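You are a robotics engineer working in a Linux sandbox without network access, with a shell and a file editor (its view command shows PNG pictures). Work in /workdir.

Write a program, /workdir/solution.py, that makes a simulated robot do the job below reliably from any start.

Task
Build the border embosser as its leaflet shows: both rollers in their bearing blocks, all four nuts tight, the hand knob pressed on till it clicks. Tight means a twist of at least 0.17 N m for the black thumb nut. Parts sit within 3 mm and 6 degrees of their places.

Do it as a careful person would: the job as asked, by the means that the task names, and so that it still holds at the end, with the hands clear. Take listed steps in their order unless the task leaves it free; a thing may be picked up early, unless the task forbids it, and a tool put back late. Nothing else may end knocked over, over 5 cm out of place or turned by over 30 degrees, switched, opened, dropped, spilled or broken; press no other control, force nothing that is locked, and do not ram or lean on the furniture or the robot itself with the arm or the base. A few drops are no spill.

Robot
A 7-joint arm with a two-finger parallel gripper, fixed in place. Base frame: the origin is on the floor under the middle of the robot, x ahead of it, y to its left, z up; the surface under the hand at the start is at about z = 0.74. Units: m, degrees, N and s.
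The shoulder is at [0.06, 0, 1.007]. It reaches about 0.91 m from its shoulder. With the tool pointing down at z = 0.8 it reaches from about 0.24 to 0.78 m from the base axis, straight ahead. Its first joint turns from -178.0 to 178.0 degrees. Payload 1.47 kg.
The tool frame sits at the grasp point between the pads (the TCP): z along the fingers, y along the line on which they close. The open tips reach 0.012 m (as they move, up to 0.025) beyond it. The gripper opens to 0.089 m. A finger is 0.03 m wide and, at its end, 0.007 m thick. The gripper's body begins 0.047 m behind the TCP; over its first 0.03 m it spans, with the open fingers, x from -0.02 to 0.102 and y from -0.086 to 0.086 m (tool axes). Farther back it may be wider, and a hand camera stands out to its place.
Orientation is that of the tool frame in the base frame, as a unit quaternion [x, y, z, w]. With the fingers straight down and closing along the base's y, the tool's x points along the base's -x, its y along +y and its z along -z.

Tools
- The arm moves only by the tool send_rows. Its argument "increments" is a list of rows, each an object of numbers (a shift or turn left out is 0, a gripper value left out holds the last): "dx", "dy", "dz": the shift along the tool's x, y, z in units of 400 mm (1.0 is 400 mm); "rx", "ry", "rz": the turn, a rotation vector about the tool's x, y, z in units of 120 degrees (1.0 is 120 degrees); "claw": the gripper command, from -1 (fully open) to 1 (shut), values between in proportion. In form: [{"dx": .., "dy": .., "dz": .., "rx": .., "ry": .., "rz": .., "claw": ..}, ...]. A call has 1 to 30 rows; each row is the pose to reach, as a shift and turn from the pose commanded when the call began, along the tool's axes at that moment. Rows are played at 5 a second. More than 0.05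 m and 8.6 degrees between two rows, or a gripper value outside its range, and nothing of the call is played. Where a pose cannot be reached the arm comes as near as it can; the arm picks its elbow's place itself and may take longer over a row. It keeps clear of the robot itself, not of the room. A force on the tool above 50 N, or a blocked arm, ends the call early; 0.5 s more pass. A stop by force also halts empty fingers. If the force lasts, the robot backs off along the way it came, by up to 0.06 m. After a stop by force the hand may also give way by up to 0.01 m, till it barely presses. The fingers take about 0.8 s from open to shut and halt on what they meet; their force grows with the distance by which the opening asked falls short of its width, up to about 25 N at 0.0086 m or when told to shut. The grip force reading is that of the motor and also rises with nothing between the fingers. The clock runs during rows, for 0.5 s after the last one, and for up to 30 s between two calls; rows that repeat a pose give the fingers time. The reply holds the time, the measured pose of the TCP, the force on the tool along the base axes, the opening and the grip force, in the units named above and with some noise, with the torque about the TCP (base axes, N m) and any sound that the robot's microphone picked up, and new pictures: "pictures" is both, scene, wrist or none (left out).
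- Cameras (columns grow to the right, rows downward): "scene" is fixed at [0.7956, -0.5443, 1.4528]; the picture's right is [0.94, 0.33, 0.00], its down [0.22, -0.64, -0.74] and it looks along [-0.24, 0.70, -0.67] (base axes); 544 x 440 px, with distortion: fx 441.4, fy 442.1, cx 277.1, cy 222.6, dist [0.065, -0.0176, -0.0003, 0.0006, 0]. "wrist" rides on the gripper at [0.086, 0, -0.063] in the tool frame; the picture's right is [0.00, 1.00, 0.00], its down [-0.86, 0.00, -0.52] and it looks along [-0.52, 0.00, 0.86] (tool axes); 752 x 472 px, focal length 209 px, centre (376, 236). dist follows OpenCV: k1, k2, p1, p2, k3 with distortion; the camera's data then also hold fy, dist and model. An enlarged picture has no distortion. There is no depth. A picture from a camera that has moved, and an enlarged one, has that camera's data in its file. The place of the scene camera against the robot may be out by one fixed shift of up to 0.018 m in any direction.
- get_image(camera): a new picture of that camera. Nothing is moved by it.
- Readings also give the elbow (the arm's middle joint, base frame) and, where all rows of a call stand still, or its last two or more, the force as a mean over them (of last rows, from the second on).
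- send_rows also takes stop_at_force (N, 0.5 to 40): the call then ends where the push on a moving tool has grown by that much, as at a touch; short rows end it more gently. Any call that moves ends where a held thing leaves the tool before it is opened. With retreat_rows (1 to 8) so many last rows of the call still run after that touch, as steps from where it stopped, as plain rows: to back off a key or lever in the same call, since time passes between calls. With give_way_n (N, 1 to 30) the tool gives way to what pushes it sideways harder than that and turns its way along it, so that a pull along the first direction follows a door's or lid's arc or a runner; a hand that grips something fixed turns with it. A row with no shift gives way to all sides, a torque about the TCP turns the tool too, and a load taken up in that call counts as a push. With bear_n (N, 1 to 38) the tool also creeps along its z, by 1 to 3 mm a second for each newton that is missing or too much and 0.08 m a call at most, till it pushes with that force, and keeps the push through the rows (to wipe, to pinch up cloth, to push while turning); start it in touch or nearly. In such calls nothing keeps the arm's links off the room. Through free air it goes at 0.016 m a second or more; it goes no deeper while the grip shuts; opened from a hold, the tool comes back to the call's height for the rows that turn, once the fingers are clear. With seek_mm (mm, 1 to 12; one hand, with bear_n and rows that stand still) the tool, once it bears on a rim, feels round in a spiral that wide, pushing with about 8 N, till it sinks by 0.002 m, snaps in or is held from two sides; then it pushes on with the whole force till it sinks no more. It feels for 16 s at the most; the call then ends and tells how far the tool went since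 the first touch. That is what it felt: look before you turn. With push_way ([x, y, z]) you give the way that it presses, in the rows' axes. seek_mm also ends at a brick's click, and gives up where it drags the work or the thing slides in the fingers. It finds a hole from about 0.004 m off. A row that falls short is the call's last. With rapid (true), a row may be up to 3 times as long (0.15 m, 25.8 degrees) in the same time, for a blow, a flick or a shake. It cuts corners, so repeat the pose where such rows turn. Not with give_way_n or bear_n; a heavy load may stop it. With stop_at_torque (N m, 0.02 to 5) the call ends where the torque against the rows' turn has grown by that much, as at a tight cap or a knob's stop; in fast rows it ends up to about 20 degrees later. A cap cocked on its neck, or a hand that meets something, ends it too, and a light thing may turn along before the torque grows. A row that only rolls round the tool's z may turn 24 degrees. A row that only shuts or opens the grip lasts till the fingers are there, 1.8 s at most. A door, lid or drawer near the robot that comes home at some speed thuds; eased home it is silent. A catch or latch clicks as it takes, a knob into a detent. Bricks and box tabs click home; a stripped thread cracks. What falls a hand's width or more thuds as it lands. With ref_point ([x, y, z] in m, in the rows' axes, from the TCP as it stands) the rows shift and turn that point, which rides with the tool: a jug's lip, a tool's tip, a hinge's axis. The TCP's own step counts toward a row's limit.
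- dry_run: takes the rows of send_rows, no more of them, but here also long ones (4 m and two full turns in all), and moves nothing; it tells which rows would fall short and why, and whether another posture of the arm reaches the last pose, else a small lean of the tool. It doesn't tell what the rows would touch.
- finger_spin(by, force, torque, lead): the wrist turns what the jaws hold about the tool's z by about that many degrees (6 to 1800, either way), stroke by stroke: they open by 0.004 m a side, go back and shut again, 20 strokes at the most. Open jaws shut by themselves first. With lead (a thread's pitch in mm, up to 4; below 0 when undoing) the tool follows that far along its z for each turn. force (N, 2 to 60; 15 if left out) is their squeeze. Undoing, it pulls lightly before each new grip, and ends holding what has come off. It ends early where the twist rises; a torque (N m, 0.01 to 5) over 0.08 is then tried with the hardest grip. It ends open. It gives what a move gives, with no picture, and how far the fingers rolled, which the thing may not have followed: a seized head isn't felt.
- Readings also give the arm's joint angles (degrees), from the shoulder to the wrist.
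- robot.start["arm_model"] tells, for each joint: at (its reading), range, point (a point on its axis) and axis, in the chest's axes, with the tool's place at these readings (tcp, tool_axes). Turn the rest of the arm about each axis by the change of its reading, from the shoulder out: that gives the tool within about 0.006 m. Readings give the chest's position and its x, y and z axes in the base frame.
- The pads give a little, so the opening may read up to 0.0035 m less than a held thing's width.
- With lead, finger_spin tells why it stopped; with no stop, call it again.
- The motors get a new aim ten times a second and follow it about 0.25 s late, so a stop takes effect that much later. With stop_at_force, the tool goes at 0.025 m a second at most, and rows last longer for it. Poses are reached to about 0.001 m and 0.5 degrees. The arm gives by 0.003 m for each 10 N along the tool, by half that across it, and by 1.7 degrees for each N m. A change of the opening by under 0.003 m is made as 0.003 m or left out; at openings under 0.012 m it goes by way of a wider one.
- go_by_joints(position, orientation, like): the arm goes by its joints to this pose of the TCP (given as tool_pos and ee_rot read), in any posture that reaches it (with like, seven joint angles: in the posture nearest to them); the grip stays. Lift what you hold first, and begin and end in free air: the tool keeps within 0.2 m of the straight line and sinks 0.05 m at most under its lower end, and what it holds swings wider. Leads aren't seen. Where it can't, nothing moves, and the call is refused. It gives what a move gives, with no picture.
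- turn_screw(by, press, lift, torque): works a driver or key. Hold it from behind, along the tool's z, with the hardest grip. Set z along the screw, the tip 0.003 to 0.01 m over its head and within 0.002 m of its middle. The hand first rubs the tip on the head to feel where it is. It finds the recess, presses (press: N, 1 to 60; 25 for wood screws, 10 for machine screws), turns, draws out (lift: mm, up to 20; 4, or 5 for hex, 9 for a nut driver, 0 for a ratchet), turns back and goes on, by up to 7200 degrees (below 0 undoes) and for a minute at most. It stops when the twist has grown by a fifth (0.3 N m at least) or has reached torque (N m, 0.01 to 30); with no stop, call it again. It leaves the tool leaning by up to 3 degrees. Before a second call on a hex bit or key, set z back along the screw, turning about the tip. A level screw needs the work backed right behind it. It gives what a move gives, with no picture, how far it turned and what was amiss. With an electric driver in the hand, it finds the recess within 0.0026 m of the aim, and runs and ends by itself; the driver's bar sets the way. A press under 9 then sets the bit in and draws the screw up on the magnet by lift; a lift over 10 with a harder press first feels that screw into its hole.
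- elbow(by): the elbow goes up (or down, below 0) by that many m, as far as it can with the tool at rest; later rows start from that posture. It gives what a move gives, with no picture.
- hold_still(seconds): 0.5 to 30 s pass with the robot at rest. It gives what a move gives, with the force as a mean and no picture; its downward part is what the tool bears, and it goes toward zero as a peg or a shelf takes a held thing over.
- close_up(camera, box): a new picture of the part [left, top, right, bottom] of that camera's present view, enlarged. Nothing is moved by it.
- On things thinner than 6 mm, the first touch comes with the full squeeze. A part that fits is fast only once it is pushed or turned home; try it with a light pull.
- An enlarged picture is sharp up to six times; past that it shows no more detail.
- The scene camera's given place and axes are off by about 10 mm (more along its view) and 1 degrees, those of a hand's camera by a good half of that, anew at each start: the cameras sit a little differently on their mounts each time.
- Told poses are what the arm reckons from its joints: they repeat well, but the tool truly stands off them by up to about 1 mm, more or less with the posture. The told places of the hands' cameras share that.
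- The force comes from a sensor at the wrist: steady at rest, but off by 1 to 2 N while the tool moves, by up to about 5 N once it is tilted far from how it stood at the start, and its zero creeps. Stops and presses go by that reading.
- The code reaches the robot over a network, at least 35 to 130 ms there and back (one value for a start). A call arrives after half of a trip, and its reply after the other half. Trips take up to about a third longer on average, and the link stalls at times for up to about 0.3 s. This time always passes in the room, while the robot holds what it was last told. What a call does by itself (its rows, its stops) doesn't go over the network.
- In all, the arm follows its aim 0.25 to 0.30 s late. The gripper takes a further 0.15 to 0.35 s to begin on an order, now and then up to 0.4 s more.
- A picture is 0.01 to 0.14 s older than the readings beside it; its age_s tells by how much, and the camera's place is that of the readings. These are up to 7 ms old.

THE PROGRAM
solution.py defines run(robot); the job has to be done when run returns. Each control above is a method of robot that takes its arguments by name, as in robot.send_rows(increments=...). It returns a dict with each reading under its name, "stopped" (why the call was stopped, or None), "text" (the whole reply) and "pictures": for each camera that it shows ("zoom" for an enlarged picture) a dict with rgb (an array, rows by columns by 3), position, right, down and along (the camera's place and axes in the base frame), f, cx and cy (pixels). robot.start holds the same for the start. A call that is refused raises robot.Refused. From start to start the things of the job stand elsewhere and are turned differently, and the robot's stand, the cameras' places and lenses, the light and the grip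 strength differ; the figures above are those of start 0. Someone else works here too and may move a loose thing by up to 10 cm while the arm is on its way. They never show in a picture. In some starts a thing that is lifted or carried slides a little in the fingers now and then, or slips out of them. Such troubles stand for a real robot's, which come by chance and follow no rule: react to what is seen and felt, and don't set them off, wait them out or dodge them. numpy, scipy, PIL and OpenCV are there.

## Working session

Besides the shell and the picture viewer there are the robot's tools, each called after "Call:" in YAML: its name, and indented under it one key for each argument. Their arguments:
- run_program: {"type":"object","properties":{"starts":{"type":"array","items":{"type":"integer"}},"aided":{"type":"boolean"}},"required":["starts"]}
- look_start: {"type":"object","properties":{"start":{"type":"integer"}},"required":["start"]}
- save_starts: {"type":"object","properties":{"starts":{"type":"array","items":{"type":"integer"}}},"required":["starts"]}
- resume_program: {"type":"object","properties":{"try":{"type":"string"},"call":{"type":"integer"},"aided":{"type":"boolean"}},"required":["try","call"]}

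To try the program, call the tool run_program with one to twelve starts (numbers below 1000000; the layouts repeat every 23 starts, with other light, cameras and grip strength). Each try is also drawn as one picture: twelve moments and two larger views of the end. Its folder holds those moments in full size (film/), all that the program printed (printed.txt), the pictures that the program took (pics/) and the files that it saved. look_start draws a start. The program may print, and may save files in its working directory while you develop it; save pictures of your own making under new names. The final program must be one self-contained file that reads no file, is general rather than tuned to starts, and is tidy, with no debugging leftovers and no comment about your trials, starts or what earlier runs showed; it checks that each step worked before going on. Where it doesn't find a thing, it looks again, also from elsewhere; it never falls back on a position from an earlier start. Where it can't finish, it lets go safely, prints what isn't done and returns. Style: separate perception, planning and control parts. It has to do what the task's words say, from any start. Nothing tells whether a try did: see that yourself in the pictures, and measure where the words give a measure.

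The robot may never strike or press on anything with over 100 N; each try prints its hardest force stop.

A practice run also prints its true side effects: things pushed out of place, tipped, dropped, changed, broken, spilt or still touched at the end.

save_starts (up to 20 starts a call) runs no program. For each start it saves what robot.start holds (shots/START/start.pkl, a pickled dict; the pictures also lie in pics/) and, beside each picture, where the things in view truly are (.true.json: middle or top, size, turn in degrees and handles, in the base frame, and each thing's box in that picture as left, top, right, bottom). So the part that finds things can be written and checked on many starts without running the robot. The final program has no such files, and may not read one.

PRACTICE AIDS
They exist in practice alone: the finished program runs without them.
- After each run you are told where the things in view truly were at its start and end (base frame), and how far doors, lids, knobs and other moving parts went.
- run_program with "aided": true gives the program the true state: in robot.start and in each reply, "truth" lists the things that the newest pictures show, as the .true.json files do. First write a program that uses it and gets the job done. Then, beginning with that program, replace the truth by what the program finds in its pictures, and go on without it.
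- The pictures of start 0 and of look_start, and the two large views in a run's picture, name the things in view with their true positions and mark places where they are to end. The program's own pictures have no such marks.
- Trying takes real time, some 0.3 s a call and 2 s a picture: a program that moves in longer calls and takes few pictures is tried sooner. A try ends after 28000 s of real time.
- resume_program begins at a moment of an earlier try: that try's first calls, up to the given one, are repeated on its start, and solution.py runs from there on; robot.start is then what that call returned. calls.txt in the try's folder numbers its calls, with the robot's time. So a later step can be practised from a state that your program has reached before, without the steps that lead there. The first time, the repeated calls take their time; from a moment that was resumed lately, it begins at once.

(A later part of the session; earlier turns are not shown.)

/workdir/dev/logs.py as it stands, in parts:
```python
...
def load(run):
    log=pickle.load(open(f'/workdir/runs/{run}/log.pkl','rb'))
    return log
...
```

```bash
cd /workdir; cat src/20_parts.py src/30_edges.py
```

```text
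# ======================================================================================
# The kit: shapes in millimetres. The base's frame has its origin on the plate, amid the
# four posts, x along the rollers towards the knob, y towards the back and z up.
# ======================================================================================
SIDES = (-1, 1)
POST_X, POST_Y, POST_TOP = 60.0, 28.0, 104.0
PIN_X, PIN_Y, PILLAR_TOP, PIN_TOP = 40.0, -43.0, 35.0, 44.6
PLATE_THICKNESS = 14.3
POSTS = [(sx * POST_X, sy * POST_Y) for sx in SIDES for sy in SIDES]
BLACK_HEIGHT, WHITE_HEIGHT, BLUE_HEIGHT = 23.7, 30.5, 15.7
SPACER_HEIGHT, BRIDGE_FOOT, NUT_HEIGHT = 13.9, 7.0, 15.0
KNOB_LENGTH, LONG_SHAFT = 20.8, 86.0


def base_shape():
    solids = [Box((-83.9, 83.9), (-82, 45), (-PLATE_THICKNESS, 0), 'teal')]
    for at in POSTS:
        solids += [Rod(2, (0, POST_TOP - 1.3), 5.85, at), Rod(2, (POST_TOP - 3, POST_TOP), 3.95, at)]
    for at in [(s * PIN_X, PIN_Y) for s in SIDES]:
        solids += [Rod(2, (0, PILLAR_TOP - 0.3), 13.7, at, 'teal'), Rod(2, (0, PIN_TOP - 1.3), 5.7, at),
                   Rod(2, (0, PIN_TOP), 3.95, at)]
    return Shape(solids, spacing=3)


def block_shape(height, notch_heights, paint):
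    notches = [Rod(0, (-7.87, 7.87), 10.7, (0, z)) for z in notch_heights]
    lips = [n.side_line(np.array([s * n.radius, 0]), 2 * MM) for n in notches for s in SIDES]
    holes = [Rod(2, (0, height), 7.25, (0, s * POST_Y)) for s in SIDES]
    return Shape([Box((-7.87, 7.87), (-38.85, 38.85), (0, height), paint)], holes + notches, lips)


def roller_shape(shaft_ends, paint):
    return Shape([Rod(0, (-49, 49), 29.9, paint=paint), Rod(0, shaft_ends, 9.8)])


def feed_plate_shape():
    ribs = [Box((s * 26.2, s * 29.7), (-24.65, 24.65), (1, 13.6), 'pale') for s in SIDES]
    return Shape([Box((-48.85, 48.85), (-24.65, 24.65), (0, 3.8), 'pale')] + ribs,
                 [Rod(2, (0, 3.8), 7.45, (s * PIN_X, 0)) for s in SIDES])


def bridge_shape():
    feet = [Box((s * 51, s * 68.85), (-38.85, 38.85), (0, BRIDGE_FOOT), 'pale') for s in SIDES]
    return Shape([Box((-51.5, 51.5), (-12, 12), (1.2, 14.8), 'pale')] + feet,
                 [Rod(2, (0, BRIDGE_FOOT), 7.45, at) for at in POSTS])


def spacer_shape():
    return Shape([Rod(2, (0, SPACER_HEIGHT), 15.6, paint='red')], [Rod(2, (0, SPACER_HEIGHT), 7.0)], spacing=1)


def nut_shape():
    return Shape([Rod(2, (6, NUT_HEIGHT), 24, paint='black'), Rod(2, (0, 7), 14, paint='black')],
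                 [Rod(2, (0, NUT_HEIGHT), 6.5)], spacing=1)


def knob_shape():
    return Shape([Rod(0, (0, KNOB_LENGTH), 45.1, paint='purple')], [Rod(0, (0, 14), 10.6)], spacing=1.5)


FULL_OPENING = 0.0889


def fingertip_reach(opening):
    """How far the fingertips stand beyond the TCP; they swing on 55 mm links."""
    return np.sqrt((55 * MM) ** 2 - (opening / 2 - 9 * MM) ** 2) - 30 * MM


def hand_solids(opening):
    """The fingers (first two solids), their links, the gripper's body and the camera, in the tool frame."""
    half, tip = opening / 2 / MM, fingertip_reach(opening) / MM
    solids = [Box((-15, 15), (s * half, s * (half + 7)), (tip - 40, tip)) for s in SIDES]
    for s in SIDES:
        solids += [Box((-9, 9), (s * (half + 4), s * (half + 13)), (tip - 40, tip - 8)),
                   Box((-15, 15), (s * (half + 3), s * (half + 19)), (tip - 54, tip - 36)),
                   Box((-9, 9), (s * 12, s * (half + 36)), (-95, tip - 50))]
    return solids + [Box((-20, 20), (-40, 40), (-77, -47)), Box((-38, 38), (-52, 52), (-250, -77)),
                     Box((66, 104), (-15, 15), (-88, -47)), Box((30, 90), (-8, 8), (-150, -80))]
# ======================================================================================
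# Perception, part 1: fitting a known shape to the edges in pictures
# ======================================================================================
class View:
    """A picture with its pinhole camera. told is the camera pose that the robot reports."""

    def __init__(self, picture, mount_error=np.eye(4), tool=None, opening=None):
        axes = np.array([picture['right'], picture['down'], picture['along']], float).T
        self.told = pose(Rotation.from_matrix(axes).as_matrix(), picture['position'])
        self.camera = self.told @ mount_error
        self.rgb, self.f = np.ascontiguousarray(picture['rgb']), picture['f']
        self.middle = np.array([picture['cx'], picture['cy']], float) - 0.5
        self.size = np.array(self.rgb.shape[1::-1])
        self.tool, self.opening = tool, opening
        self.tones = cv2.GaussianBlur(np.log(self.rgb.astype(np.float32) + 24), (0, 0), 0.7)
        self.screens = []

    @property
    def eye(self):
        return self.camera[:3, 3]

    def project(self, points):
        local = carry(inv(self.camera), points)
        depth = np.maximum(local[..., 2:], 1e-3)
        return self.middle + self.f * local[..., :2] / depth

    def rays(self, pixels):
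        flat = (np.asarray(pixels, float) - self.middle) / self.f
        return np.concatenate([flat, np.ones_like(flat[..., :1])], -1) @ self.camera[:3, :3].T

    def on_level(self, pixels, height):
        """Where the rays through the pixels meet the horizontal plane at that height."""
        rays = self.rays(pixels)
        return self.eye + rays * ((height - self.eye[2]) / np.minimum(rays[..., 2:], -1e-3))

    def inside(self, pixels, margin=3):
        return ((pixels >= margin) & (pixels <= self.size - 1 - margin)).all(-1)

    def pixel_size(self, point):
        return max(carry(inv(self.camera), point)[2], 0.02) / self.f

    def unscreened(self, points, others=()):
        """Which points neither the hand nor the other bodies (shape, pose) hide."""
        free = np.ones(len(points), bool)
        for shape, T in [*self.screens, *others]:
            back = inv(T)
            free &= ~shape.hides(carry(back, self.eye), carry(back, points), 0.8 * MM)
        return free


def sample(image, pixels):
    flat = pixels.reshape(len(pixels), -1, 2).astype(np.float32)
    values = cv2.remap(image, flat[..., 0], flat[..., 1], cv2.INTER_LINEAR, borderMode=cv2.BORDER_REPLICATE)
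    return values.reshape(pixels.shape[:-1] + image.shape[2:])


class EdgeMatches:
    """The visible edge points of a shape in one view, each with the picture's edges found across it."""
    STEP, KEPT, FAINT = 0.5, 4, 0.022

    def __init__(self, view, shape, T, reach, others=()):
        self.view = view
        points, tangents = shape.contour(carry(inv(T), view.eye))
        world = carry(T, points)
        pixels = view.project(world)
        along = view.project(carry(T, points + 0.1 * MM * tangents)) - pixels
        keep = view.inside(pixels) & view.unscreened(world, others)
        keep &= np.linalg.norm(along, axis=1) * view.pixel_size(carry(T, shape.centre)) > 0.02 * MM
        self.share = keep.mean() if len(keep) else 0.0
        self.keep, self.points, self.pixels, along = keep, points[keep], pixels[keep], unit(along[keep])
        self.normals = np.c_[-along[:, 1], along[:, 0]]
        self.offsets = self.strengths = np.zeros((0, self.KEPT))
        if keep.any():
            self._search(along, reach)

    def _search(self, along, reach):
        steps = np.arange(-np.ceil(reach) - 2, np.ceil(reach) + 2.01, self.STEP)
        line = self.pixels[:, None] + steps[:, None] * self.normals[:, None]
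        profile = sum(sample(self.view.tones, line + k * along[:, None]) for k in (-2, -1, 0, 1, 2)) / 5
        slope = np.linalg.norm(profile[:, 2:] - profile[:, :-2], axis=2) / (2 * self.STEP * np.sqrt(3))
        before, at, after = slope[:, :-2], slope[:, 1:-1], slope[:, 2:]
        peaks = np.where((at >= before) & (at > after), at, 0)
        fine = steps[2:-2] + 0.5 * self.STEP * (before - after) / np.minimum(before - 2 * at + after, -1e-9)
        best = np.argsort(-peaks, axis=1)[:, :self.KEPT]
        peaks = np.take_along_axis(peaks, best, 1)
        self.offsets = np.where(peaks > 0, np.take_along_axis(fine, best, 1), 1e3)
        rank = np.sqrt(peaks / (peaks[:, :1] + 1e-9))
        self.strengths = rank * peaks ** 2 / (peaks ** 2 + self.FAINT ** 2)

    def _likelihoods(self, T, sigma):
        moved = ((self.view.project(carry(T, self.points)) - self.pixels) * self.normals).sum(1)
        misses = self.offsets - moved[:, None]
        return misses, self.strengths * np.exp(-0.5 * (misses / sigma) ** 2)

    def support(self, T, sigma):
        return self._likelihoods(T, sigma)[1].max(1)

    def linearise(self, T, sigma):
        """Residuals in pixels, their weights, and their slopes for a step of the shape and of the camera."""
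        misses, likely = self._likelihoods(T, sigma)
        total = likely.sum(1)
        residuals = (misses * likely).sum(1) / (total + 1e-9)
        to_camera = inv(self.view.camera) @ T
        local = carry(to_camera, self.points)
        pull = np.c_[self.normals, -(self.normals * local[:, :2]).sum(1) / local[:, 2]] * self.view.f / local[:, 2:]
        own = pull @ to_camera[:3, :3]
        return (residuals, total / (total + 0.15), np.c_[own, np.cross(self.points, own)],
                -np.c_[pull, np.cross(local, pull)])


@dataclass
class Fit:
    pose: np.ndarray
    support: float      # the share of the visible edges that the pictures bear out
    share: float        # the share of the edges that are in view
    spread: np.ndarray  # covariance of the pose, in the shape's own axes


def fit_shape(views, shape, guess, reach, others=(), slack=(30 * MM, 30.0), anchor=None):
    """Moves the shape from the guess, by up to about reach, till its edges lie on those of the views.

    slack tells how far (shift, degrees; one value or three each) the pose may be from anchor (default: the guess).
    """
    T, anchor = guess.copy(), guess if anchor is None else anchor
    firm = np.diag(1 / np.r_[np.broadcast_to(slack[0], 3), np.radians(np.broadcast_to(slack[1], 3))] ** 2)
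    stages = max(2, int(np.ceil(np.log2(reach / (0.3 * MM)))) + 1)
    for stage in range(stages):
        sigmas = [max(0.9, 0.5 * reach * 0.5 ** stage / v.pixel_size(carry(T, shape.centre))) for v in views]
        if stage == stages - 1:
            sigmas = [min(s, 1.1) for s in sigmas]
        matches = [EdgeMatches(v, shape, T, 2.5 * s + 1, others) for v, s in zip(views, sigmas)]
        for _ in range(5):
            normal, right = firm.copy(), -firm @ untwist(inv(anchor) @ T)
            for match, sigma in zip(matches, sigmas):
                residuals, weights, slopes, _ = match.linearise(T, sigma)
                weighted = slopes.T * weights / (2 * sigma) ** 2
                normal += weighted @ slopes
                right += weighted @ residuals
            T = T @ twist(np.linalg.solve(normal, right))
    support = np.concatenate([m.support(T, max(1.2, 0.25 * MM / m.view.pixel_size(carry(T, shape.centre))))
                              for m in matches])
    return Fit(T, support.mean() if len(support) > 12 else 0.0, max(m.share for m in matches), np.linalg.inv(normal))
```

```bash
cd /workdir; cat src/50_kinematics.py src/70_arm.py; cat dev/core.py dev/build.py dev/rec.py dev/logs.py dev/load.py dev/mont.py
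```

```text
# ======================================================================================
# Planning, part 1: what the arm can reach
# ======================================================================================
TOOL_DOWN = pose(np.diag([-1.0, 1.0, -1.0]))


def tool_pose(position, facing, approach=-Z):
    """The tool pointing along approach, with its camera looking towards the heading facing."""
    return shift(position) @ swing(-Z, approach) @ turn(Z, facing) @ TOOL_DOWN


def facing_of(T):
    return heading(-(swing(T[:3, 2], -Z) @ T)[:3, 0])


class Kinematics:
    ROLL_LIMIT = 160.0

    def __init__(self, start):
        model, chest = start['arm_model'], np.array(start['chest position'])
        self.home, self.limits = np.array(model['at']), np.array(model['range'])
        self.points, self.axes = np.array(model['point']) + chest, unit(np.array(model['axis']))
        self.tool = pose(Rotation.from_matrix(np.array(model['tool_axes']).T).as_matrix(), model['tcp'] + chest)
        self.shoulder, elbow, wrist = self.points[[1, 3, 5]]
        self.span = np.linalg.norm(elbow - self.shoulder) + np.linalg.norm(wrist - elbow)
        in_tool = carry(inv(self.tool), wrist)
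        self.wrist_back, self.wrist_aside = -in_tool[2], np.hypot(*in_tool[:2])

    def bearing(self, T):
        return heading(T[:3, 3] - self.shoulder)

    def roll(self, T):
        """About the angle of the last joint for this pose, with the elbow up."""
        return wrap(self.bearing(T) - facing_of(T) - 180)

    def spare_reach(self, T):
        """How much farther the arm could stretch at this pose."""
        to_shoulder = carry(inv(T), self.shoulder)
        return self.span - np.hypot(np.hypot(*to_shoulder[:2]) - self.wrist_aside, to_shoulder[2] + self.wrist_back)

    def forward(self, joints):
        """The tool's pose, and the Jacobian of its shift and turn in the base frame."""
        turns = Rotation.from_rotvec(self.axes * (joints - self.home)[:, None], degrees=True).as_matrix()
        T, points, axes = np.eye(4), [], []
        for R, point, axis in zip(turns, self.points, self.axes):
            points.append(carry(T, point))
            axes.append(T[:3, :3] @ axis)
            T = T @ pose(R, point - R @ point)
        T = T @ self.tool
        return T, np.c_[np.cross(axes, T[:3, 3] - np.array(points)), axes].T

    def solve(self, T):
        """Joint angles for the pose with the elbow up, or None."""
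        joints = np.array([self.bearing(T), 20, 0, 100, 0, 70, self.roll(T)])
        ease = np.array([1, 1, 0.3, 1, 1, 1, 1])
        for _ in range(40):
            now, jacobian = self.forward(joints)
            miss = np.r_[T[:3, 3] - now[:3, 3], Rotation.from_matrix(T[:3, :3] @ now[:3, :3].T).as_rotvec()]
            if np.abs(miss).max() < 2e-4:
                return joints
            step = np.degrees(ease * (jacobian.T @ np.linalg.solve((jacobian * ease) @ jacobian.T + 1e-5 * np.eye(6), miss)))
            joints = joints + step * min(1, 20 / np.abs(step).max())
        return None

    def reaches(self, T):
        if self.spare_reach(T) < 8 * MM or abs(self.roll(T)) > self.ROLL_LIMIT:
            return False
        joints = self.solve(T)
        return (joints is not None and (joints > self.limits[:, 0] + 10).all()
                and (joints < self.limits[:, 1] - 10).all() and joints[5] > 8)

    def crossing(self, start, end, most_shift, most_turn):
        """Poses from start to end, eased at both, that roll the wrist through its middle and not past its stops."""
        def between(k):
            position = start[:3, 3] * (1 - k) + end[:3, 3] * k
            roll = self.roll(start) * (1 - k) + self.roll(end) * k
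            return tool_pose(position, self.bearing(shift(position)) - roll - 180, start[:3, 2] * (1 - k) + end[:3, 2] * k)

        for count in itertools.count(1):
            k = np.arange(count + 1) / count
            path = [between(s) for s in 0.5 * k + 0.5 * k * k * (3 - 2 * k)]
            steps = np.array([gap(a, b) for a, b in zip(path, path[1:])])
            if steps[:, 0].max() < most_shift and steps[:, 1].max() < most_turn:
                return path[1:]
# ======================================================================================
# Control, part 1: the arm
# ======================================================================================
class Arm:
    """Moves the tool through poses in the base frame and keeps the latest readings."""
    ROW_SHIFT, ROW_TURN, MOST_ROWS = 0.046, 8.0, 30

    def __init__(self, robot):
        self.robot = robot
        self.kinematics = Kinematics(robot.start)
        self.read(robot.start)

    def read(self, reply):
        self.reply, self.stopped = reply, reply['stopped']
        self.pose = pose(Rotation.from_quat(reply['ee_rot']).as_matrix(), reply['tool_pos'])
        self.force, self.opening = np.array(reply['ft_force']), reply['grip_width']
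        self.joints = np.array(reply['joint angles'])
        return reply

    def play(self, path, opening=None, **options):
        """Plays the poses as rows, in as many calls as it takes. False if a call was stopped."""
        origin = self.pose
        for first in range(0, len(path), self.MOST_ROWS):
            chunk = path[first:first + self.MOST_ROWS]
            rows = []
            for T in chunk:
                step = untwist(inv(origin) @ T) / np.r_[[0.4] * 3, [np.radians(120)] * 3]
                rows.append(dict(zip(('dx', 'dy', 'dz', 'rx', 'ry', 'rz'), map(float, step))))
                if opening is not None:
                    rows[-1]['claw'] = float(np.clip(1 - 2 * opening / FULL_OPENING, -1, 1))
            self.read(self.robot.send_rows(increments=rows, **options))
            if self.stopped:
                return False
            origin = chunk[-1]
        return True

    def line(self, start, end, step):
        distance, angle = gap(start, end)
        count = int(max(1, np.ceil(distance / step), np.ceil(angle / self.ROW_TURN)))
        return [start @ twist(untwist(inv(start) @ end) * k / count) for k in range(1, count + 1)]

    def glide(self, target, step=0.02, opening=None, **options):
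        return self.play(self.line(self.pose, target, step) + [target], opening, **options)

    def settle(self, target, within=0.25 * MM):
        """Takes out what is left of the way to the target."""
        for _ in range(3):
            distance, angle = gap(self.pose, target)
            if distance < within and angle < 0.25:
                return
            self.glide(target)

    def probe(self, target, force, step=5 * MM, **options):
        """Goes gently towards the target. False if it met something on the way."""
        return self.glide(target, step, stop_at_force=force, **options)

    def set_fingers(self, opening):
        self.play([self.pose] * 3, opening)

    def travel(self, target, height, opening=None):
        """Rises to the height, crosses over and comes down onto the target."""
        start = self.pose
        above_start, above_target = (shift(0, 0, max(0, height - T[2, 3])) @ T for T in (start, target))
        path = self.line(start, above_start, 0.03) if above_start[2, 3] > start[2, 3] + MM else []
        path += self.kinematics.crossing(above_start, above_target, self.ROW_SHIFT, self.ROW_TURN)
        if above_target[2, 3] > target[2, 3] + MM:
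            path += self.line(above_target, target, 0.03)
        return self.play(path + [target] * 2, opening)

    def unwind(self, target):
        """Goes to a pose in free air by the joints, ending with the elbow up."""
        quaternion = Rotation.from_matrix(target[:3, :3]).as_quat()
        self.read(self.robot.go_by_joints(position=target[:3, 3].tolist(), orientation=quaternion.tolist(),
                                          like=self.kinematics.solve(target).tolist()))
import glob as _g, os as _o
for _f in sorted(_g.glob('/workdir/src/*.py')):
    exec(compile(open(_f).read(), _f, 'exec'), globals())
np.set_printoptions(precision=4,suppress=True,linewidth=200)
def draw(view, bodies, img=None, scale=1, colour=(0,255,0)):
    img = view.rgb[:,:,::-1].copy() if img is None else img
    if scale!=1: img=cv2.resize(img,None,fx=scale,fy=scale,interpolation=cv2.INTER_CUBIC)
    for shape,T in bodies:
        p,_=shape.contour(carry(inv(T),view.eye)); w=carry(T,p)
        w=w[carry(inv(view.camera),w)[:,2]>0.01]
        for u in view.project(w):
            u=(u+0.5)*scale-0.5
            if np.abs(u).max()<5000: cv2.circle(img,(int(round(u[0]*16)),int(round(u[1]*16))),12,colour,-1,cv2.LINE_AA,4)
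    return img
"""build.py [script]: solution.py = src/*.py (+ recorder and a development script)"""
import sys, glob
parts=[open(f).read().rstrip('\n')+'\n' for f in sorted(glob.glob('/workdir/src/*.py'))]
if len(sys.argv)>1: parts+=[open('/workdir/dev/rec.py').read()]+[open(f).read() for f in sys.argv[1:]]
open('/workdir/solution.py','w').write('\n\n'.join(parts))
compile(open('/workdir/solution.py').read(),'solution.py','exec')
import pickle as _pk, time as _time
np.set_printoptions(precision=4,suppress=True,linewidth=200)
class Recorder:
    """Development wrapper: logs every call and reply."""
    def __init__(s, robot):
        s._r=robot; s.start=robot.start; s.Refused=robot.Refused; s.log=[('start',{},s._pack(robot.start))]; s.n=0
    def _pack(s,o):
        o=dict(o); o['pictures']={c:{**p,'rgb':cv2.imencode('.png',p['rgb'],[cv2.IMWRITE_PNG_COMPRESSION,1])[1]} for c,p in (o.get('pictures') or {}).items()}
        return o
    def __getattr__(s,name):
        def call(**kw):
            o=getattr(s._r,name)(**kw); s.n+=1; s.log.append((name,kw,s._pack(o))); return o
        return call
    def save(s): _pk.dump(s.log,open('log.pkl','wb'))
import pickle, cv2, numpy as np
def load(run):
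    log=pickle.load(open(f'/workdir/runs/{run}/log.pkl','rb'))
    return log
def pic(log,i,cam=None):
    ps=log[i][2]['pictures']; p=ps[cam] if cam else next(iter(ps.values()))
    return {**p,'rgb':cv2.imdecode(p['rgb'],1)}
def reading(log,i):
    while 'tool_pos' not in log[i][2]: i-=1
    return log[i][2]
import pickle, numpy as np
np.set_printoptions(precision=4,suppress=True,linewidth=200)
def zooms(path):
    log=pickle.load(open(path,'rb')); out=[]
    for tag,o in log:
        if 'tool_pos' in o: last=o
        if tag.startswith('zoom'): out.append((tag.split()[-1],o['pictures']['zoom'],last))
    return out,log
import sys, cv2, numpy as np
def mont(ims, cols, out, scale=1.0):
    ims=[cv2.imread(i) if isinstance(i,str) else i for i in ims]
    if scale!=1: ims=[cv2.resize(i,None,fx=scale,fy=scale,interpolation=cv2.INTER_AREA) for i in ims]
    h=max(i.shape[0] for i in ims); w=max(i.shape[1] for i in ims)
    rows=(len(ims)+cols-1)//cols
    M=np.zeros((rows*h,cols*w,3),np.uint8)
    for k,i in enumerate(ims): M[k//cols*h:k//cols*h+i.shape[0],k%cols*w:k%cols*w+i.shape[1]]=i
    cv2.imwrite(out,M)
if __name__=='__main__':
    mont(sys.argv[3:],int(sys.argv[1]),'/workdir/view/m.png',float(sys.argv[2]))
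```

```bash
cd /workdir; cat dev/x_common.py dev/x1.py dev/x2.py dev/x3.py dev/x4.py; cat dev/measure.py; ls runs/009_start5 runs/009_start5/* | head -60
```

```text
E5=twist(np.r_[np.array([-5.392,1.562,3.0491])*MM,np.radians([-0.3434,0.1597,0.2467])])
def at(x,y,z,yaw=0): return shift(x,y,z)@turn(Z,yaw)
def mm(x,y,z): return shift(x*MM,y*MM,z*MM)
def show(T): e=untwist(T); return '%s mm %s deg'%((e[:3]*1000).round(2),np.degrees(e[3:]).round(2))
MOUNT=pose(np.array([[0,1,0],[-0.8562,0,-0.5167],[-0.5167,0,0.8562]]).T,(0.0862,0,-0.0645))
class X5:
    def __init__(s,robot):
        s.r=Recorder(robot); s.a=Arm.__new__(Arm); s.a.robot=s.r
        if 'arm_model' in robot.start: s.a.kinematics=Kinematics(robot.start)
        else: s.a.kinematics=Kinematics(_pk.load(open('/workdir/shots/5/start.pkl','rb')))
        s.a.read(robot.start)
        s.base=base_shape(); s.B=at(0.4813,0.3096,0.7607,-45); s.placed=[]
    def look(s,pts,margin=8):
        c=carry(inv(s.a.pose@MOUNT@E5),pts); u=np.array([376,236])+208.6*c[:,:2]/c[:,2:]
        lo=np.maximum(u.min(0)-margin,0); hi=np.minimum(u.max(0)+margin,[752,472])
        o=s.r.close_up(camera='wrist',box=[int(lo[0]),int(lo[1]),int(hi[0]),int(hi[1])])
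        v=View(o['pictures']['zoom'],E5); v.screens=[(Shape(hand_solids(s.a.opening)[:8],spacing=50),s.a.pose)]
        return v
    def say(s,t): a=s.a; print('  ',t,'call',s.r.n,'F',a.force,'M',a.reply['moment'],'w',a.opening,a.reply['grip_force'],a.stopped,'t',a.reply['time_s'])
    def pick(s,shape,guess,G,width,round_=False):
        a=s.a; K=a.kinematics
        G=min([G,turn(Z,180)@G],key=lambda g:abs(K.roll(guess@g))) if not round_ else G
        a.travel(guess@G@mm(0,0,-45),0.93,width+0.016)
        f=fit_shape([s.look(carry(guess,shape.corners))],shape,guess,3*MM,slack=(0.01,5)); T=f.pose
        print('pick',show(inv(guess)@T),'sup %.2f'%f.support)
        if round_: T=pose(guess[:3,:3],T[:3,3])
        a.glide(T@G@mm(0,0,-20)); a.probe(T@G,6); s.say('down '+show(inv(T@G)@a.pose))
        a.set_fingers(0); s.say('shut'); H=inv(a.pose)@T
        a.glide(shift(0,0,0.03)@a.pose); s.say('lifted')
        return H
    def place(s,shape,H,seat,entry,width,syms,round_=False,extra=1.0,release=True):
        a=s.a; K=a.kinematics
        seat=min([seat@q for q in syms],key=lambda t:abs(K.roll(s.B@t@inv(H))))
        above=mm(0,0,entry+8)@pose(seat[:3,:3],seat[:3,3]*[1,1,0])
        a.travel(s.B@above@inv(H),0.93); s.say('above '+show(inv(s.B@above@inv(H))@a.pose))
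        vb=s.look(np.vstack([carry(s.B,s.base.corners),carry(a.pose@H,shape.corners)]))
        vh=s.look(carry(a.pose@H,shape.corners),14)
        fh=fit_shape([vh,vb],shape,a.pose@H,3*MM,slack=(0.005,4))
        fb=fit_shape([vb,vh],s.base,s.B,1.5*MM,others=[(shape,fh.pose)]+[(q,s.B@t) for q,t in s.placed],slack=(0.003,0.3))
        print('in hand',show(inv(a.pose@H)@fh.pose),'sup %.2f'%fh.support,'| base',show(inv(s.B)@fb.pose),'sup %.2f'%fb.support)
        Hn=inv(a.pose)@fh.pose
        if round_: Hn=pose(H[:3,:3],Hn[:3,3]+(Hn[:3,:3]-H[:3,:3])@shape.centre)
        H=Hn; B=fb.pose
        t=B@mm(0,0,-5)@above@inv(H); a.glide(t); e1=show(inv(t)@a.pose); n=s.r.n; a.settle(t); s.say('aligned '+e1+' -> '+show(inv(t)@a.pose)+' in %d'%(s.r.n-n))
        t=B@mm(0,0,-14)@above@inv(H); ok=a.probe(t,5); s.say('entered '+show(inv(t)@a.pose))
        if ok:
            t=B@mm(0,0,-extra)@seat@inv(H); a.probe(t,5,10*MM); s.say('seated '+show(inv(B@seat@inv(H))@a.pose))
        if not release: return H
        a.set_fingers(width+0.008); s.say('open')
        a.glide(shift(0,0,max(0.03,0.91-a.pose[2,3]))@a.pose); s.say('away')
        f=fit_shape([s.look(carry(B@seat,shape.corners),14)],shape,B@seat,2*MM,others=[(s.base,B)]+[(q,B@t) for q,t in s.placed],slack=(0.005,4))
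        print('placed',show(inv(B@seat)@f.pose),'sup %.2f'%f.support)
        s.placed.append((shape,seat))
def grip(x,y,z,yaw): return mm(x,y,z)@turn(Z,yaw)@TOOL_DOWN
HALF=[np.eye(4),turn(Z,180)]
def stack():
    blk=block_shape(BLACK_HEIGHT,[BLACK_HEIGHT],'black'); wh=block_shape(WHITE_HEIGHT,[0,WHITE_HEIGHT],'pale'); bl=block_shape(BLUE_HEIGHT,[0],'blue')
    P=[(roller_shape((-68,68),'black'),mm(0,0,23.7)),(feed_plate_shape(),mm(0,-43,35)),(roller_shape((-68,85),'gold'),mm(0,0,54.5)),(bridge_shape(),mm(0,0,85))]
    for x in (-60,60): P+=[(blk,mm(x,0,0)),(wh,mm(x,0,24)),(bl,mm(x,0,55))]
    return P+[(spacer_shape(),mm(x,y,71)) for x,y in POSTS]
def run(robot):
    s=X5(robot); a=s.a
    try:
        a.unwind(tool_pose((0.3,0.4,1.0),230))
        sh=block_shape(BLACK_HEIGHT,[BLACK_HEIGHT],'black'); G=grip(0,0,BLACK_HEIGHT+12,90)
        for g,x in ((at(0.177,0.501,0.7465,-39),-60),(at(0.096,0.55,0.7405,-8),60)):
            s.place(sh,s.pick(sh,g,G,0.016),mm(x,0,0),104,0.016,HALF)
        sh=roller_shape((-68,68),'black'); G=grip(0,0,18,0)
        s.place(sh,s.pick(sh,at(0.6973,0.1594,0.7615,-45),G,0.03),mm(0,0,23.7),104+15,0.03,HALF)
        sh=feed_plate_shape(); g=at(0.3458,0.1826,0.7467,-155.3+180); G=grip(0,-19,26.5,-90)
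        s.place(sh,s.pick(sh,g,G,0.06,True),mm(0,-43,35),104,0.06,HALF[:1])
    finally: s.r.save()
def run(robot):
    s=X5(robot); a=s.a
    blk=block_shape(BLACK_HEIGHT,[BLACK_HEIGHT],'black')
    s.placed=[(blk,mm(-60,0,0)),(blk,mm(60,0,0)),(roller_shape((-68,68),'black'),mm(0,0,23.7)),(feed_plate_shape(),mm(0,-43,35))]
    try:
        a.glide(shift(0,0,0.03)@a.pose); P0=a.pose.copy(); cmd=np.eye(4)
        def step(d,n=2):
            nonlocal cmd
            a.read(s.r.send_rows(increments=[dict(dx=d[0]/400,dy=d[1]/400,dz=d[2]/400)]*n)); cmd=cmd@mm(*d)
            print('cmd',(cmd[:3,3]*1000).round(2),'err',show(inv(P0@cmd)@a.pose),a.joints)
        for k in range(3): step((0,0,0))
        for k in range(5): step((0.3,0,0))
        for k in range(3): step((-0.3,0,0))
        for k in range(4): step((0,0,2))
        step((0,0,0),10); step((0,5,0)); step((0,-5,0));  step((0,0,-8),6)
        sh=block_shape(WHITE_HEIGHT,[0,WHITE_HEIGHT],'pale'); G=grip(0,0,WHITE_HEIGHT+12,90)
        for g,x in ((at(0.237,0.449,0.7465,-45),-60),(at(0.315,0.527,0.7465,-45),60)):
            s.place(sh,s.pick(sh,g,G,0.016),mm(x,0,23.7),104,0.016,HALF)
        sh=roller_shape((-68,85),'gold'); G=grip(0,0,18,180)
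        s.place(sh,s.pick(sh,at(0.6476,0.110,0.7608,-45),G,0.03,True),mm(0,0,54.2),104+15,0.03,HALF[:1])
        sh=block_shape(BLUE_HEIGHT,[0],'blue'); G=grip(0,0,BLUE_HEIGHT+13,90)
        for g,x in ((at(0.3697,0.474,0.7465,-45),-60),(at(0.267,0.314,0.7465,-65),60)):
            s.place(sh,s.pick(sh,g,G,0.016),mm(x,0,54.2),104,0.016,HALF)
        sh=spacer_shape()
        for (g,yaw),(x,y) in zip((((0.648,-0.021,0.7465),180),((0.5408,0.0418,0.7465),180),((0.585,-0.052,0.7465),130),((0.673,-0.107,0.7405),180)),POSTS):
            s.place(sh,s.pick(sh,at(*g,yaw),grip(0,0,28,0),0.016,True),mm(x,y,70),104,0.016,[turn(Z,-90)],True)
        sh=bridge_shape()
        s.place(sh,s.pick(sh,at(0.1626,0.3753,0.7545,-45),grip(0,0,28,0),0.024),mm(0,0,84),104,0.024,HALF)
    finally: s.r.save()
def run(robot):
    s=X5(robot); a=s.a; s.placed=stack()
    try:
        sh=nut_shape()
        for k,(g,(x,y)) in enumerate(zip(((0.4821,0.0769,0.7464),(0.468,0.016,0.7464)),POSTS)):
            H=s.place(sh,s.pick(sh,at(*g,150),grip(0,0,33.5,0),0.025,True),mm(x,y,93),104,0.025,[turn(Z,-90)],True,release=False)
            pts=carry(s.B@mm(x,y,93),sh.corners)
            def where(t):
                v=s.look(pts,14); f=fit_shape([v],sh,a.pose@H,2*MM,slack=(0.003,3)); print(t,'nut',show(inv(s.B@mm(x,y,93)@turn(Z,-90))@f.pose),'%.2f'%f.support,'tool',show(inv(s.B@mm(x,y,93)@turn(Z,-90))@a.pose@H)); print('   ',[t for t in a.reply['text'].split('\n') if t.split(':')[0] not in('time_s','tool_pos','ee_rot','joint angles','elbow','chest position','chest axes')])
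            where('on post')
            for n in range(4):
                a.read(s.r.finger_spin(by=360 if n==0 else 1800,force=15,torque=0.22,lead=1.0)); where('spun t=%s'%a.reply['time_s'])
                if a.stopped or 'twist' in a.reply['text']: break
            a.glide(shift(0,0,0.04)@a.pose)
    finally: s.r.save()
def run(robot):
    s=X5(robot); a=s.a; s.placed=stack()
    try:
        sh=knob_shape(); G=grip(17,0,17,180)
        H=s.pick(sh,at(0.3995,0.1461,0.7685,-45),G,0.045,True)
        gold,gT=s.placed[2]
        a.travel(s.B@mm(110,0,54.5+45)@inv(H),0.93)
        vb=s.look(np.vstack([carry(s.B,s.base.corners),carry(a.pose@H,sh.corners)]))
        vs=s.look(carry(s.B,np.array([[60,-35,54],[60,35,54],[90,0,40],[90,0,75]])*MM))
        fh=fit_shape([vb],sh,a.pose@H,2*MM,slack=(0.005,3)); print('in hand',show(inv(a.pose@H)@fh.pose),fh.support)
        oth=[(sh,fh.pose)]+[(q,s.B@t) for q,t in s.placed]
        fb=fit_shape([vb,vs],s.base,s.B,1.5*MM,others=oth,slack=(0.003,0.3)); print('base',show(inv(s.B)@fb.pose),fb.support)
        fg=fit_shape([vs,vb],gold,fb.pose@gT,1.5*MM,others=oth[:3]+oth[4:],slack=((0.003,0.001,0.001),0.2)); print('gold',show(inv(fb.pose@gT)@fg.pose),fg.support)
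        H=inv(a.pose)@fh.pose; S=pose(fb.pose[:3,:3],fg.pose[:3,3])
        a.glide(S@mm(96,0,0)@inv(H)); a.glide(S@mm(90,0,0)@inv(H)); a.settle(S@mm(90,0,0)@inv(H))
        s.look(carry(a.pose@H,sh.corners),30)
        x=90
        for k in range(16):
            a.read(s.r.send_rows(increments=[dict(dx=-1.5/400)]*3)); x-=1.5
            print(x,show(inv(S)@a.pose@H),'F',S[:3,:3].T@np.array(a.reply.get('mean force',a.force)),a.reply.get('heard'),a.stopped)
            if a.reply.get('heard'): break
        s.look(carry(a.pose@H,sh.corners),30)
        a.set_fingers(0.06); a.glide(shift(0,0,0.06)@a.pose)
        s.look(np.vstack([carry(s.B,s.base.corners),carry(a.pose@H,sh.corners)]))
        a.travel(s.B@mm(60,-20,160)@turn(Z,-90)@TOOL_DOWN,0.93); s.look(carry(s.B,np.array([[30,-45,54],[30,45,54],[110,0,30],[110,0,85]])*MM))
    finally: s.r.save()
import sys; sys.path.insert(0,'/workdir/dev')
from load import *; from core import *; from mont import mont
def base(d):
    S=[Box((-d['w'],d['w']),(d['y0'],d['y1']),(-d['t'],0))]
    for sx in(-1,1):
        for sy in(-1,1):
            S+=[Rod(2,(0,d['h']-d['ch']),d['d'],(sx*d['px'],sy*d['py'])),Rod(2,(d['h']-3,d['h']),d['dt'],(sx*d['px'],sy*d['py']))]
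        S+=[Rod(2,(0,d['ph']),d['pd'],(sx*d['qx'],d['qy'])),Rod(2,(0,d['nh']-d['ch']),d['nd'],(sx*d['qx'],d['qy'])),Rod(2,(0,d['nh']),d['dt'],(sx*d['qx'],d['qy']))]
    return Shape(S,spacing=3)
def block(top,bot):
    def f(d):
        B=[Rod(2,(0,d['h']),d['hd'],(0,s*d['hy'])) for s in(-1,1)]; ex=[]
        for on,z in((top,d['h']),(bot,0)):
            if on:
                n=Rod(0,(-d['w'],d['w']),d['nd'],(0,z)); B.append(n); ex+=[n.side_line(np.array([s*n.radius,0]),0.002) for s in(-1,1)]
        return Shape([Box((-d['w'],d['w']),(-d['l'],d['l']),(0,d['h']))],B,ex)
    return f
def bridge(d):
    S=[Box((s*d['x0'],s*d['x1']),(-d['l'],d['l']),(0,d['t'])) for s in(-1,1)]+[Box((-d['bx'],d['bx']),(-d['by'],d['by']),(d['bz'],d['h']))]
    return Shape(S,[Rod(2,(0,d['t']),d['hd'],(sx*d['hx'],sy*d['hy'])) for sx in(-1,1) for sy in(-1,1)])
def feed(d):
    S=[Box((-d['w'],d['w']),(-d['l'],d['l']),(0,d['t']))]+[Box((s*d['r0'],s*d['r1']),(-d['rl'],d['rl']),(1,d['h'])) for s in(-1,1)]
    return Shape(S,[Rod(2,(0,d['t']),d['hd'],(s*d['hx'],d['hy'])) for s in(-1,1)])
def knob(d): return Shape([Rod(0,(0,d['l']),d['d'])],[Rod(0,(0,12),d['hd'])],spacing=1.5)
def nut(d): return Shape([Rod(2,(d['z0'],15),d['d']),Rod(2,(0,6),d['cd'])],[Rod(2,(0,15),d['hd'])],spacing=1)
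def spacer(d): return Shape([Rod(2,(0,d['h']),d['d'])],[Rod(2,(0,d['h']),d['hd'])],spacing=1)
def roller(d): return Shape([Rod(0,(-d['l'],d['l']),d['d']),Rod(0,(-d['s0'],d['s1']),d['sd'])])
def at(x,y,z,yaw): return shift(x,y,z)@turn(Z,yaw)
def joint(objs,E,reach,rounds,free_dims=True,free_E=True):
    for rd in range(rounds):
        idx={}; n=6
        for k,o in objs.items(): idx[k]=n; n+=6+len(o['d'])
        N=np.zeros((n,n)); b=np.zeros(n); N[range(6),range(6)]=1/np.r_[[0.01]*3,[0.02]*3]**2 if free_E else 1e16
        for k,o in objs.items():
            sh=o['f'](o['d']); i=idx[k]; m=len(o['d']); cols=np.r_[0:6,i:i+6+m]
            N[range(i,i+6),range(i,i+6)]+=1/np.r_[[0.01]*3,[0.1]*3]**2
            N[range(i+6,i+6+m),range(i+6,i+6+m)]+=1/0.3**2 if free_dims else 1e12
            pert=[o['f']({**o['d'],q:v+0.001}) for q,v in o['d'].items()] if free_dims else []
            o['sup']=[]
            for v in o['v']:
                v.camera=v.told@E
                sig=max(1.0,reach/v.pixel_size(carry(o['T'],sh.centre)))
                M=EdgeMatches(v,sh,o['T'],2.5*sig+1); r,w,Jo,Jc=M.linearise(o['T'],sig)
                eye=carry(inv(o['T']),v.eye); Jd=np.zeros((len(r),m))
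                from scipy.spatial import cKDTree
                for j,ps in enumerate(pert):
                    allp=np.vstack([ps.edge_points]+[p for s in ps.solids for p,_ in s.outline(eye,ps.spacing)])
                    dd,ii=cKDTree(allp).query(M.points); dp=np.where(dd[:,None]<5e-6,allp[ii]-M.points,0)/0.001
                    Jd[:,j]=(Jo[:,:3]*dp).sum(1)
                J=np.c_[Jc,Jo,Jd]; W=J.T*w/(2*sig)**2
                N[np.ix_(cols,cols)]+=W@J; b[cols]+=W@r; o['sup'].append(round(float(M.support(o['T'],1.2).mean()),2))
        x=np.linalg.solve(N,b); E=E@twist(x[:6])
        for k,o in objs.items():
            i=idx[k]; o['T']=o['T']@twist(x[i:i+6])
            for j,q in enumerate(o['d']): o['d'][q]+=x[i+6+j]
    return E
def report(objs,E):
    e=untwist(E); print('E',e[:3]*1000,np.degrees(e[3:]))
    for k,o in objs.items(): print(k,o['T'][:3,3],'yaw %.2f tilt %.2f'%(heading(o['T'][:3,0]),angle_between(o['T'][:3,2],Z)),{q:round(float(v),2) for q,v in o['d'].items()},o['sup'])
if __name__=='__main__':
    Z_,log=zooms('runs/005_start5/log.pkl')
    E=twist(np.r_[np.array([-5.424,2.134,13.7787])*MM,np.radians([-0.0663,0.1864,0.3411])])
    V=lambda k:[View(z,E) for t,z,o in Z_ if t==k]
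    bl=lambda h:dict(w=8,l=39,h=h,hd=7.5,hy=27,nd=11)
    objs=dict(base=dict(f=base,d=dict(w=80,y0=-77,y1=43,t=14,h=101,ch=1,d=6,dt=4,px=57.2,py=27,ph=35,pd=14,qx=38.2,qy=-41.2,nh=43,nd=6),T=at(0.481,0.3092,0.76,-45)),
      blue=dict(f=block(0,1),d=bl(16),T=at(0.368,0.474,0.746,-45)),white=dict(f=block(1,1),d=bl(31),T=at(0.237,0.449,0.746,-45)),black=dict(f=block(1,0),d=bl(24),T=at(0.177,0.501,0.746,-39)),
      bridge=dict(f=bridge,d=dict(x0=49,x1=69,l=39,t=6,bx=49.5,by=12,bz=1,h=16,hd=7.5,hx=57,hy=27),T=at(0.163,0.375,0.754,-45)),
      feed=dict(f=feed,d=dict(w=49,l=25,t=4,r0=28,r1=31,rl=24.9,h=14,hd=7.5,hx=38.2,hy=2),T=at(0.346,0.182,0.746,-155)),
      knob=dict(f=knob,d=dict(l=20,d=44,hd=10),T=at(0.407,0.138,0.768,-42)@shift(-0.01,0,0)),
      nut=dict(f=nut,d=dict(z0=5,d=25,cd=14,hd=6.5),T=at(0.482,0.077,0.746,0)),spacer=dict(f=spacer,d=dict(h=14,d=16,hd=7.5),T=at(0.540,0.041,0.746,0)),
      gold=dict(f=roller,d=dict(l=48,d=29,s0=69,s1=86,sd=10),T=at(0.653,0.104,0.7605,-45.5)@shift(-0.0085,0,0)),rubber=dict(f=roller,d=dict(l=48,d=29,s0=69,s1=69,sd=10),T=at(0.697,0.159,0.7605,-45)))
    for k in objs: objs[k]['v']=V(k)
    for reach in (2,1,0.5,0.3): E=joint({'base':objs['base']},E,reach*MM,3)
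    report({'base':objs['base']},E)
    rest={k:o for k,o in objs.items() if k!='base'}
    for reach in (3,2): joint(rest,E,reach*MM,3,False,False)
    for reach in (1.5,1,0.5): joint(rest,E,reach*MM,3,True,False)
    for reach in (0.4,0.25): E=joint(objs,E,reach*MM,3)
    report(objs,E)
    pickle.dump(({k:(o['d'],o['T']) for k,o in objs.items()},E),open('dev/meas5.pkl','wb'))
    mont([draw(o['v'][-1],[(o['f'](o['d']),o['T'])]) for k,o in objs.items() if k not in('blue','black','rubber')],2,'view/m.png')
runs/009_start5/calls.txt
runs/009_start5/film.png
runs/009_start5/log.pkl
runs/009_start5/printed.txt
runs/009_start5/solution.py

runs/009_start5:
calls.txt
film
film.png
log.pkl
pics
printed.txt
solution.py

runs/009_start5/film:
00_405s.png
01_405s.png
02_426s.png
03_426s.png
04_426s.png
05_426s.png
06_451s.png
07_451s.png
08_451s.png
09_451s.png
10_451s.png
11_451s.png

runs/009_start5/pics:
312_zoom.json
312_zoom.png
318_zoom.json
318_zoom.png
319_zoom.json
319_zoom.png
325_zoom.json
325_zoom.png
341_zoom.json
341_zoom.png
344_zoom.json
344_zoom.png
347_zoom.json
347_zoom.png
```

View /workdir/start0/pics/000_scene.png

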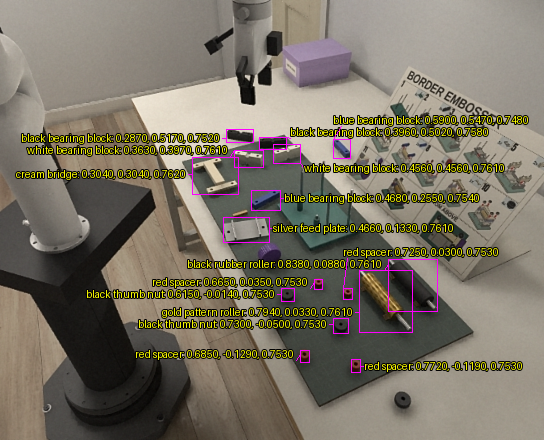

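View /workdir/start0/pics/000_wrist.png

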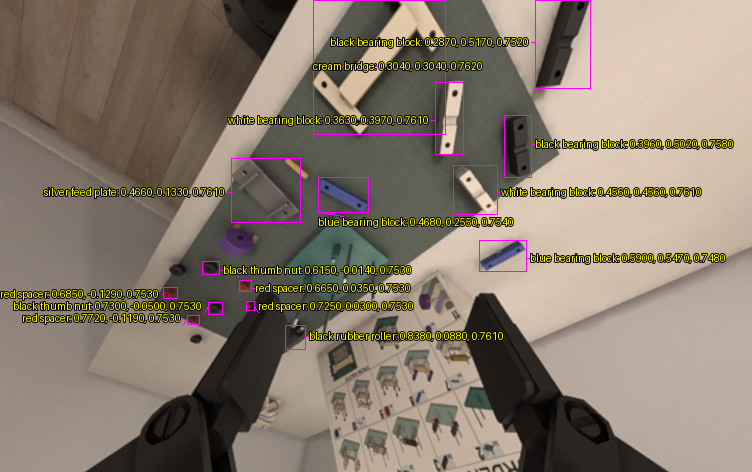

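```bash
cd /workdir; python3 dev/mont.py 2 0.9 runs/009_start5/pics/{318,325,341,344,347,319}_zoom.png; cat runs/009_start5/printed.txt | head -70; ls shots/0 shots/0/pics; python3 -c "
import json;d=json.load(open('shots/0/pics/'+[f for f in __import__('os').listdir('shots/0/pics') if 'scene.true' in f][0]));print(json.dumps(d)[:2500])"
```

```text
pick [ 0.89  0.28 -0.59] mm [-2.38 -1.25  0.02] deg sup 0.62
   down [-0.28  0.77  0.01] mm [-0.02  0.26 -0.08] deg call 4 F [ 0.6 -0.4  0.5] M [0.07, 0.09, 0.02] w 0.0612 0.1 None t 412.2
   shut call 5 F [-0.1 -0.4  0.3] M [0.06, 0.02, 0.02] w 0.0445 27.7 None t 414.0
   lifted call 6 F [ 0.2 -0.3 -0.2] M [0.06, 0.04, 0.01] w 0.0445 27.0 None t 415.3
in hand [ 0.74 -0.26  0.71] mm [ 0.03 -0.72  0.19] deg 0.7354244260953426
base [-0.7  -0.55 -0.58] mm [ 0.06 -0.01 -0.08] deg 0.6663324349917339
gold [0. 0. 0.] mm [0. 0. 0.] deg 0.0
88.5 [88.46  0.06 -0.37] mm [-0.   -0.2  -0.24] deg F [ 0.0068  0.1765 -0.2902] None None
87.0 [87.9   0.77 -0.37] mm [-0.   -0.2  -0.24] deg F [ 0.3036  0.3185 -0.1404] None None
85.5 [86.55  0.27  0.13] mm [-0.   -0.2  -0.24] deg F [ 0.1057  0.219  -0.2903] None None
84.0 [84.29  0.69  0.03] mm [-0.   -0.2  -0.24] deg F [ 0.4737 -0.0209 -0.3201] None None
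82.5 [83.02  0.12 -0.07] mm [-0.   -0.2  -0.24] deg F [ 0.325   0.1698 -0.3502] None None
81.0 [82.17  0.83 -0.07] mm [-0.   -0.2  -0.24] deg F [ 0.184  -0.127   0.0101] None None
79.5 [80.61  0.4  -0.07] mm [-0.   -0.2  -0.24] deg F [ 0.2828  0.0003 -0.1101] None None
78.0 [78.49  0.68 -0.37] mm [-0.   -0.2  -0.24] deg F [ 0.2475 -0.021  -0.12  ] None None
76.5 [77.08  0.4  -0.17] mm [-0.   -0.2  -0.24] deg F [ 0.4174 -0.0911  0.26  ] None None
75.0 [75.8   0.11 -0.37] mm [-0.   -0.2  -0.24] deg F [0.5722 0.4183 0.2994] None None
73.5 [73.54  0.25 -0.47] mm [-0.   -0.2  -0.24] deg F [0.6008 0.2489 0.4996] None None
72.0 [72.83  0.67 -0.27] mm [-0.   -0.2  -0.24] deg F [ 0.5024 -0.218   0.4101] None None
70.5 [71.56  0.25 -0.37] mm [-0.   -0.2  -0.24] deg F [ 0.976  -0.0975  0.1199] None None
69.0 [69.76  0.71  0.33] mm [ 0.03 -0.56 -0.09] deg F [ 2.1076 -0.2226  0.6499] snap None
shots/0:
pics
start.pkl

shots/0/pics:
000_scene.json
000_scene.png
000_scene.true.json
000_wrist.json
000_wrist.png
000_wrist.true.json
{"time_s": 0.0, "things": [{"name": "black bearing block", "centre": [0.287, 0.517, 0.752], "size": [0.016, 0.078, 0.024], "yaw": -88.0, "tilt": 0, "foot_top_z": [0.74, 0.764], "box": [226, 129, 253, 142]}, {"name": "black bearing block", "centre": [0.396, 0.502, 0.758], "size": [0.016, 0.078, 0.024], "yaw": -65.0, "tilt": 0, "foot_top_z": [0.746, 0.77], "box": [259, 137, 286, 149]}, {"name": "white bearing block", "centre": [0.456, 0.456, 0.761], "size": [0.016, 0.078, 0.031], "yaw": -45.0, "tilt": 0, "foot_top_z": [0.746, 0.777], "box": [273, 144, 300, 163]}, {"name": "white bearing block", "centre": [0.363, 0.397, 0.761], "size": [0.016, 0.078, 0.031], "yaw": 92.0, "tilt": 0, "foot_top_z": [0.746, 0.777], "box": [234, 150, 263, 167]}, {"name": "blue bearing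 block", "centre": [0.59, 0.547, 0.748], "size": [0.016, 0.078, 0.016], "yaw": 41.0, "tilt": 0, "foot_top_z": [0.74, 0.756], "box": [333, 139, 350, 158]}, {"name": "blue bearing block", "centre": [0.468, 0.255, 0.754], "size": [0.016, 0.078, 0.016], "yaw": 149.0, "tilt": 0, "foot_top_z": [0.746, 0.762], "box": [251, 190, 280, 210]}, {"name": "black rubber roller", "centre": [0.838, 0.088, 0.761], "size": [0.029, 0.029, 0.138], "yaw": -135.0, "tilt": 90, "foot_top_z": [0.746, 0.775], "box": [388, 259, 437, 311]}, {"name": "gold pattern roller", "centre": [0.794, 0.033, 0.761], "size": [0.029, 0.029, 0.155], "yaw": -136.0, "tilt": 90, "foot_top_z": [0.746, 0.775], "box": [359, 270, 412, 332]}, {"name": "silver feed plate", "centre": [0.466, 0.133, 0.761], "size": [0.098, 0.05, 0.014], "yaw": 33.0, "tilt": 13, "foot_top_z": [0.746, 0.776], "box": [223, 217, 269, 242]}, {"name": "cream bridge", "centre": [0.304, 0.304, 0.762], "size": [0.138, 0.078, 0.016], "yaw": -45.0, "tilt": 0, "foot_top_z": [0.754, 0.77], "box": [192, 157, 238, 194]}, {"name": "red spacer", "centre": [0.665, 0.035, 0.753], "size": [0.016, 0.016, 0.014], "yaw": -45.0, "tilt": 0, "foot_top_z": [0.746, 0.76], "box": [314, 279, 322, 289]}, {"name": "red spacer", "centre": [0.725, 0.03, 0.753], "size": [0.016, 0.016, 0.014], "yaw": -160.0, "tilt": 0, "foot_top_z": [0.746, 0.76], "box": [343, 288, 352, 299]}, {"name": "red spacer", "centre": [0.685, -0.129, 0.753], "size": [0.016, 0.016, 0.014], "yaw": -168.0, "tilt": 0, "foot_top_z": [0.746, 0.76], "box": [300, 350, 309, 362]}, {"name": "red spacer", "centre": [0.772, -0.119, 0.753], "size": [0.016, 0.016, 0.014], "yaw": 102.0, "tilt": 0, "foot_top_z": [0.746, 0.76], "box": [351, 359, 360
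```

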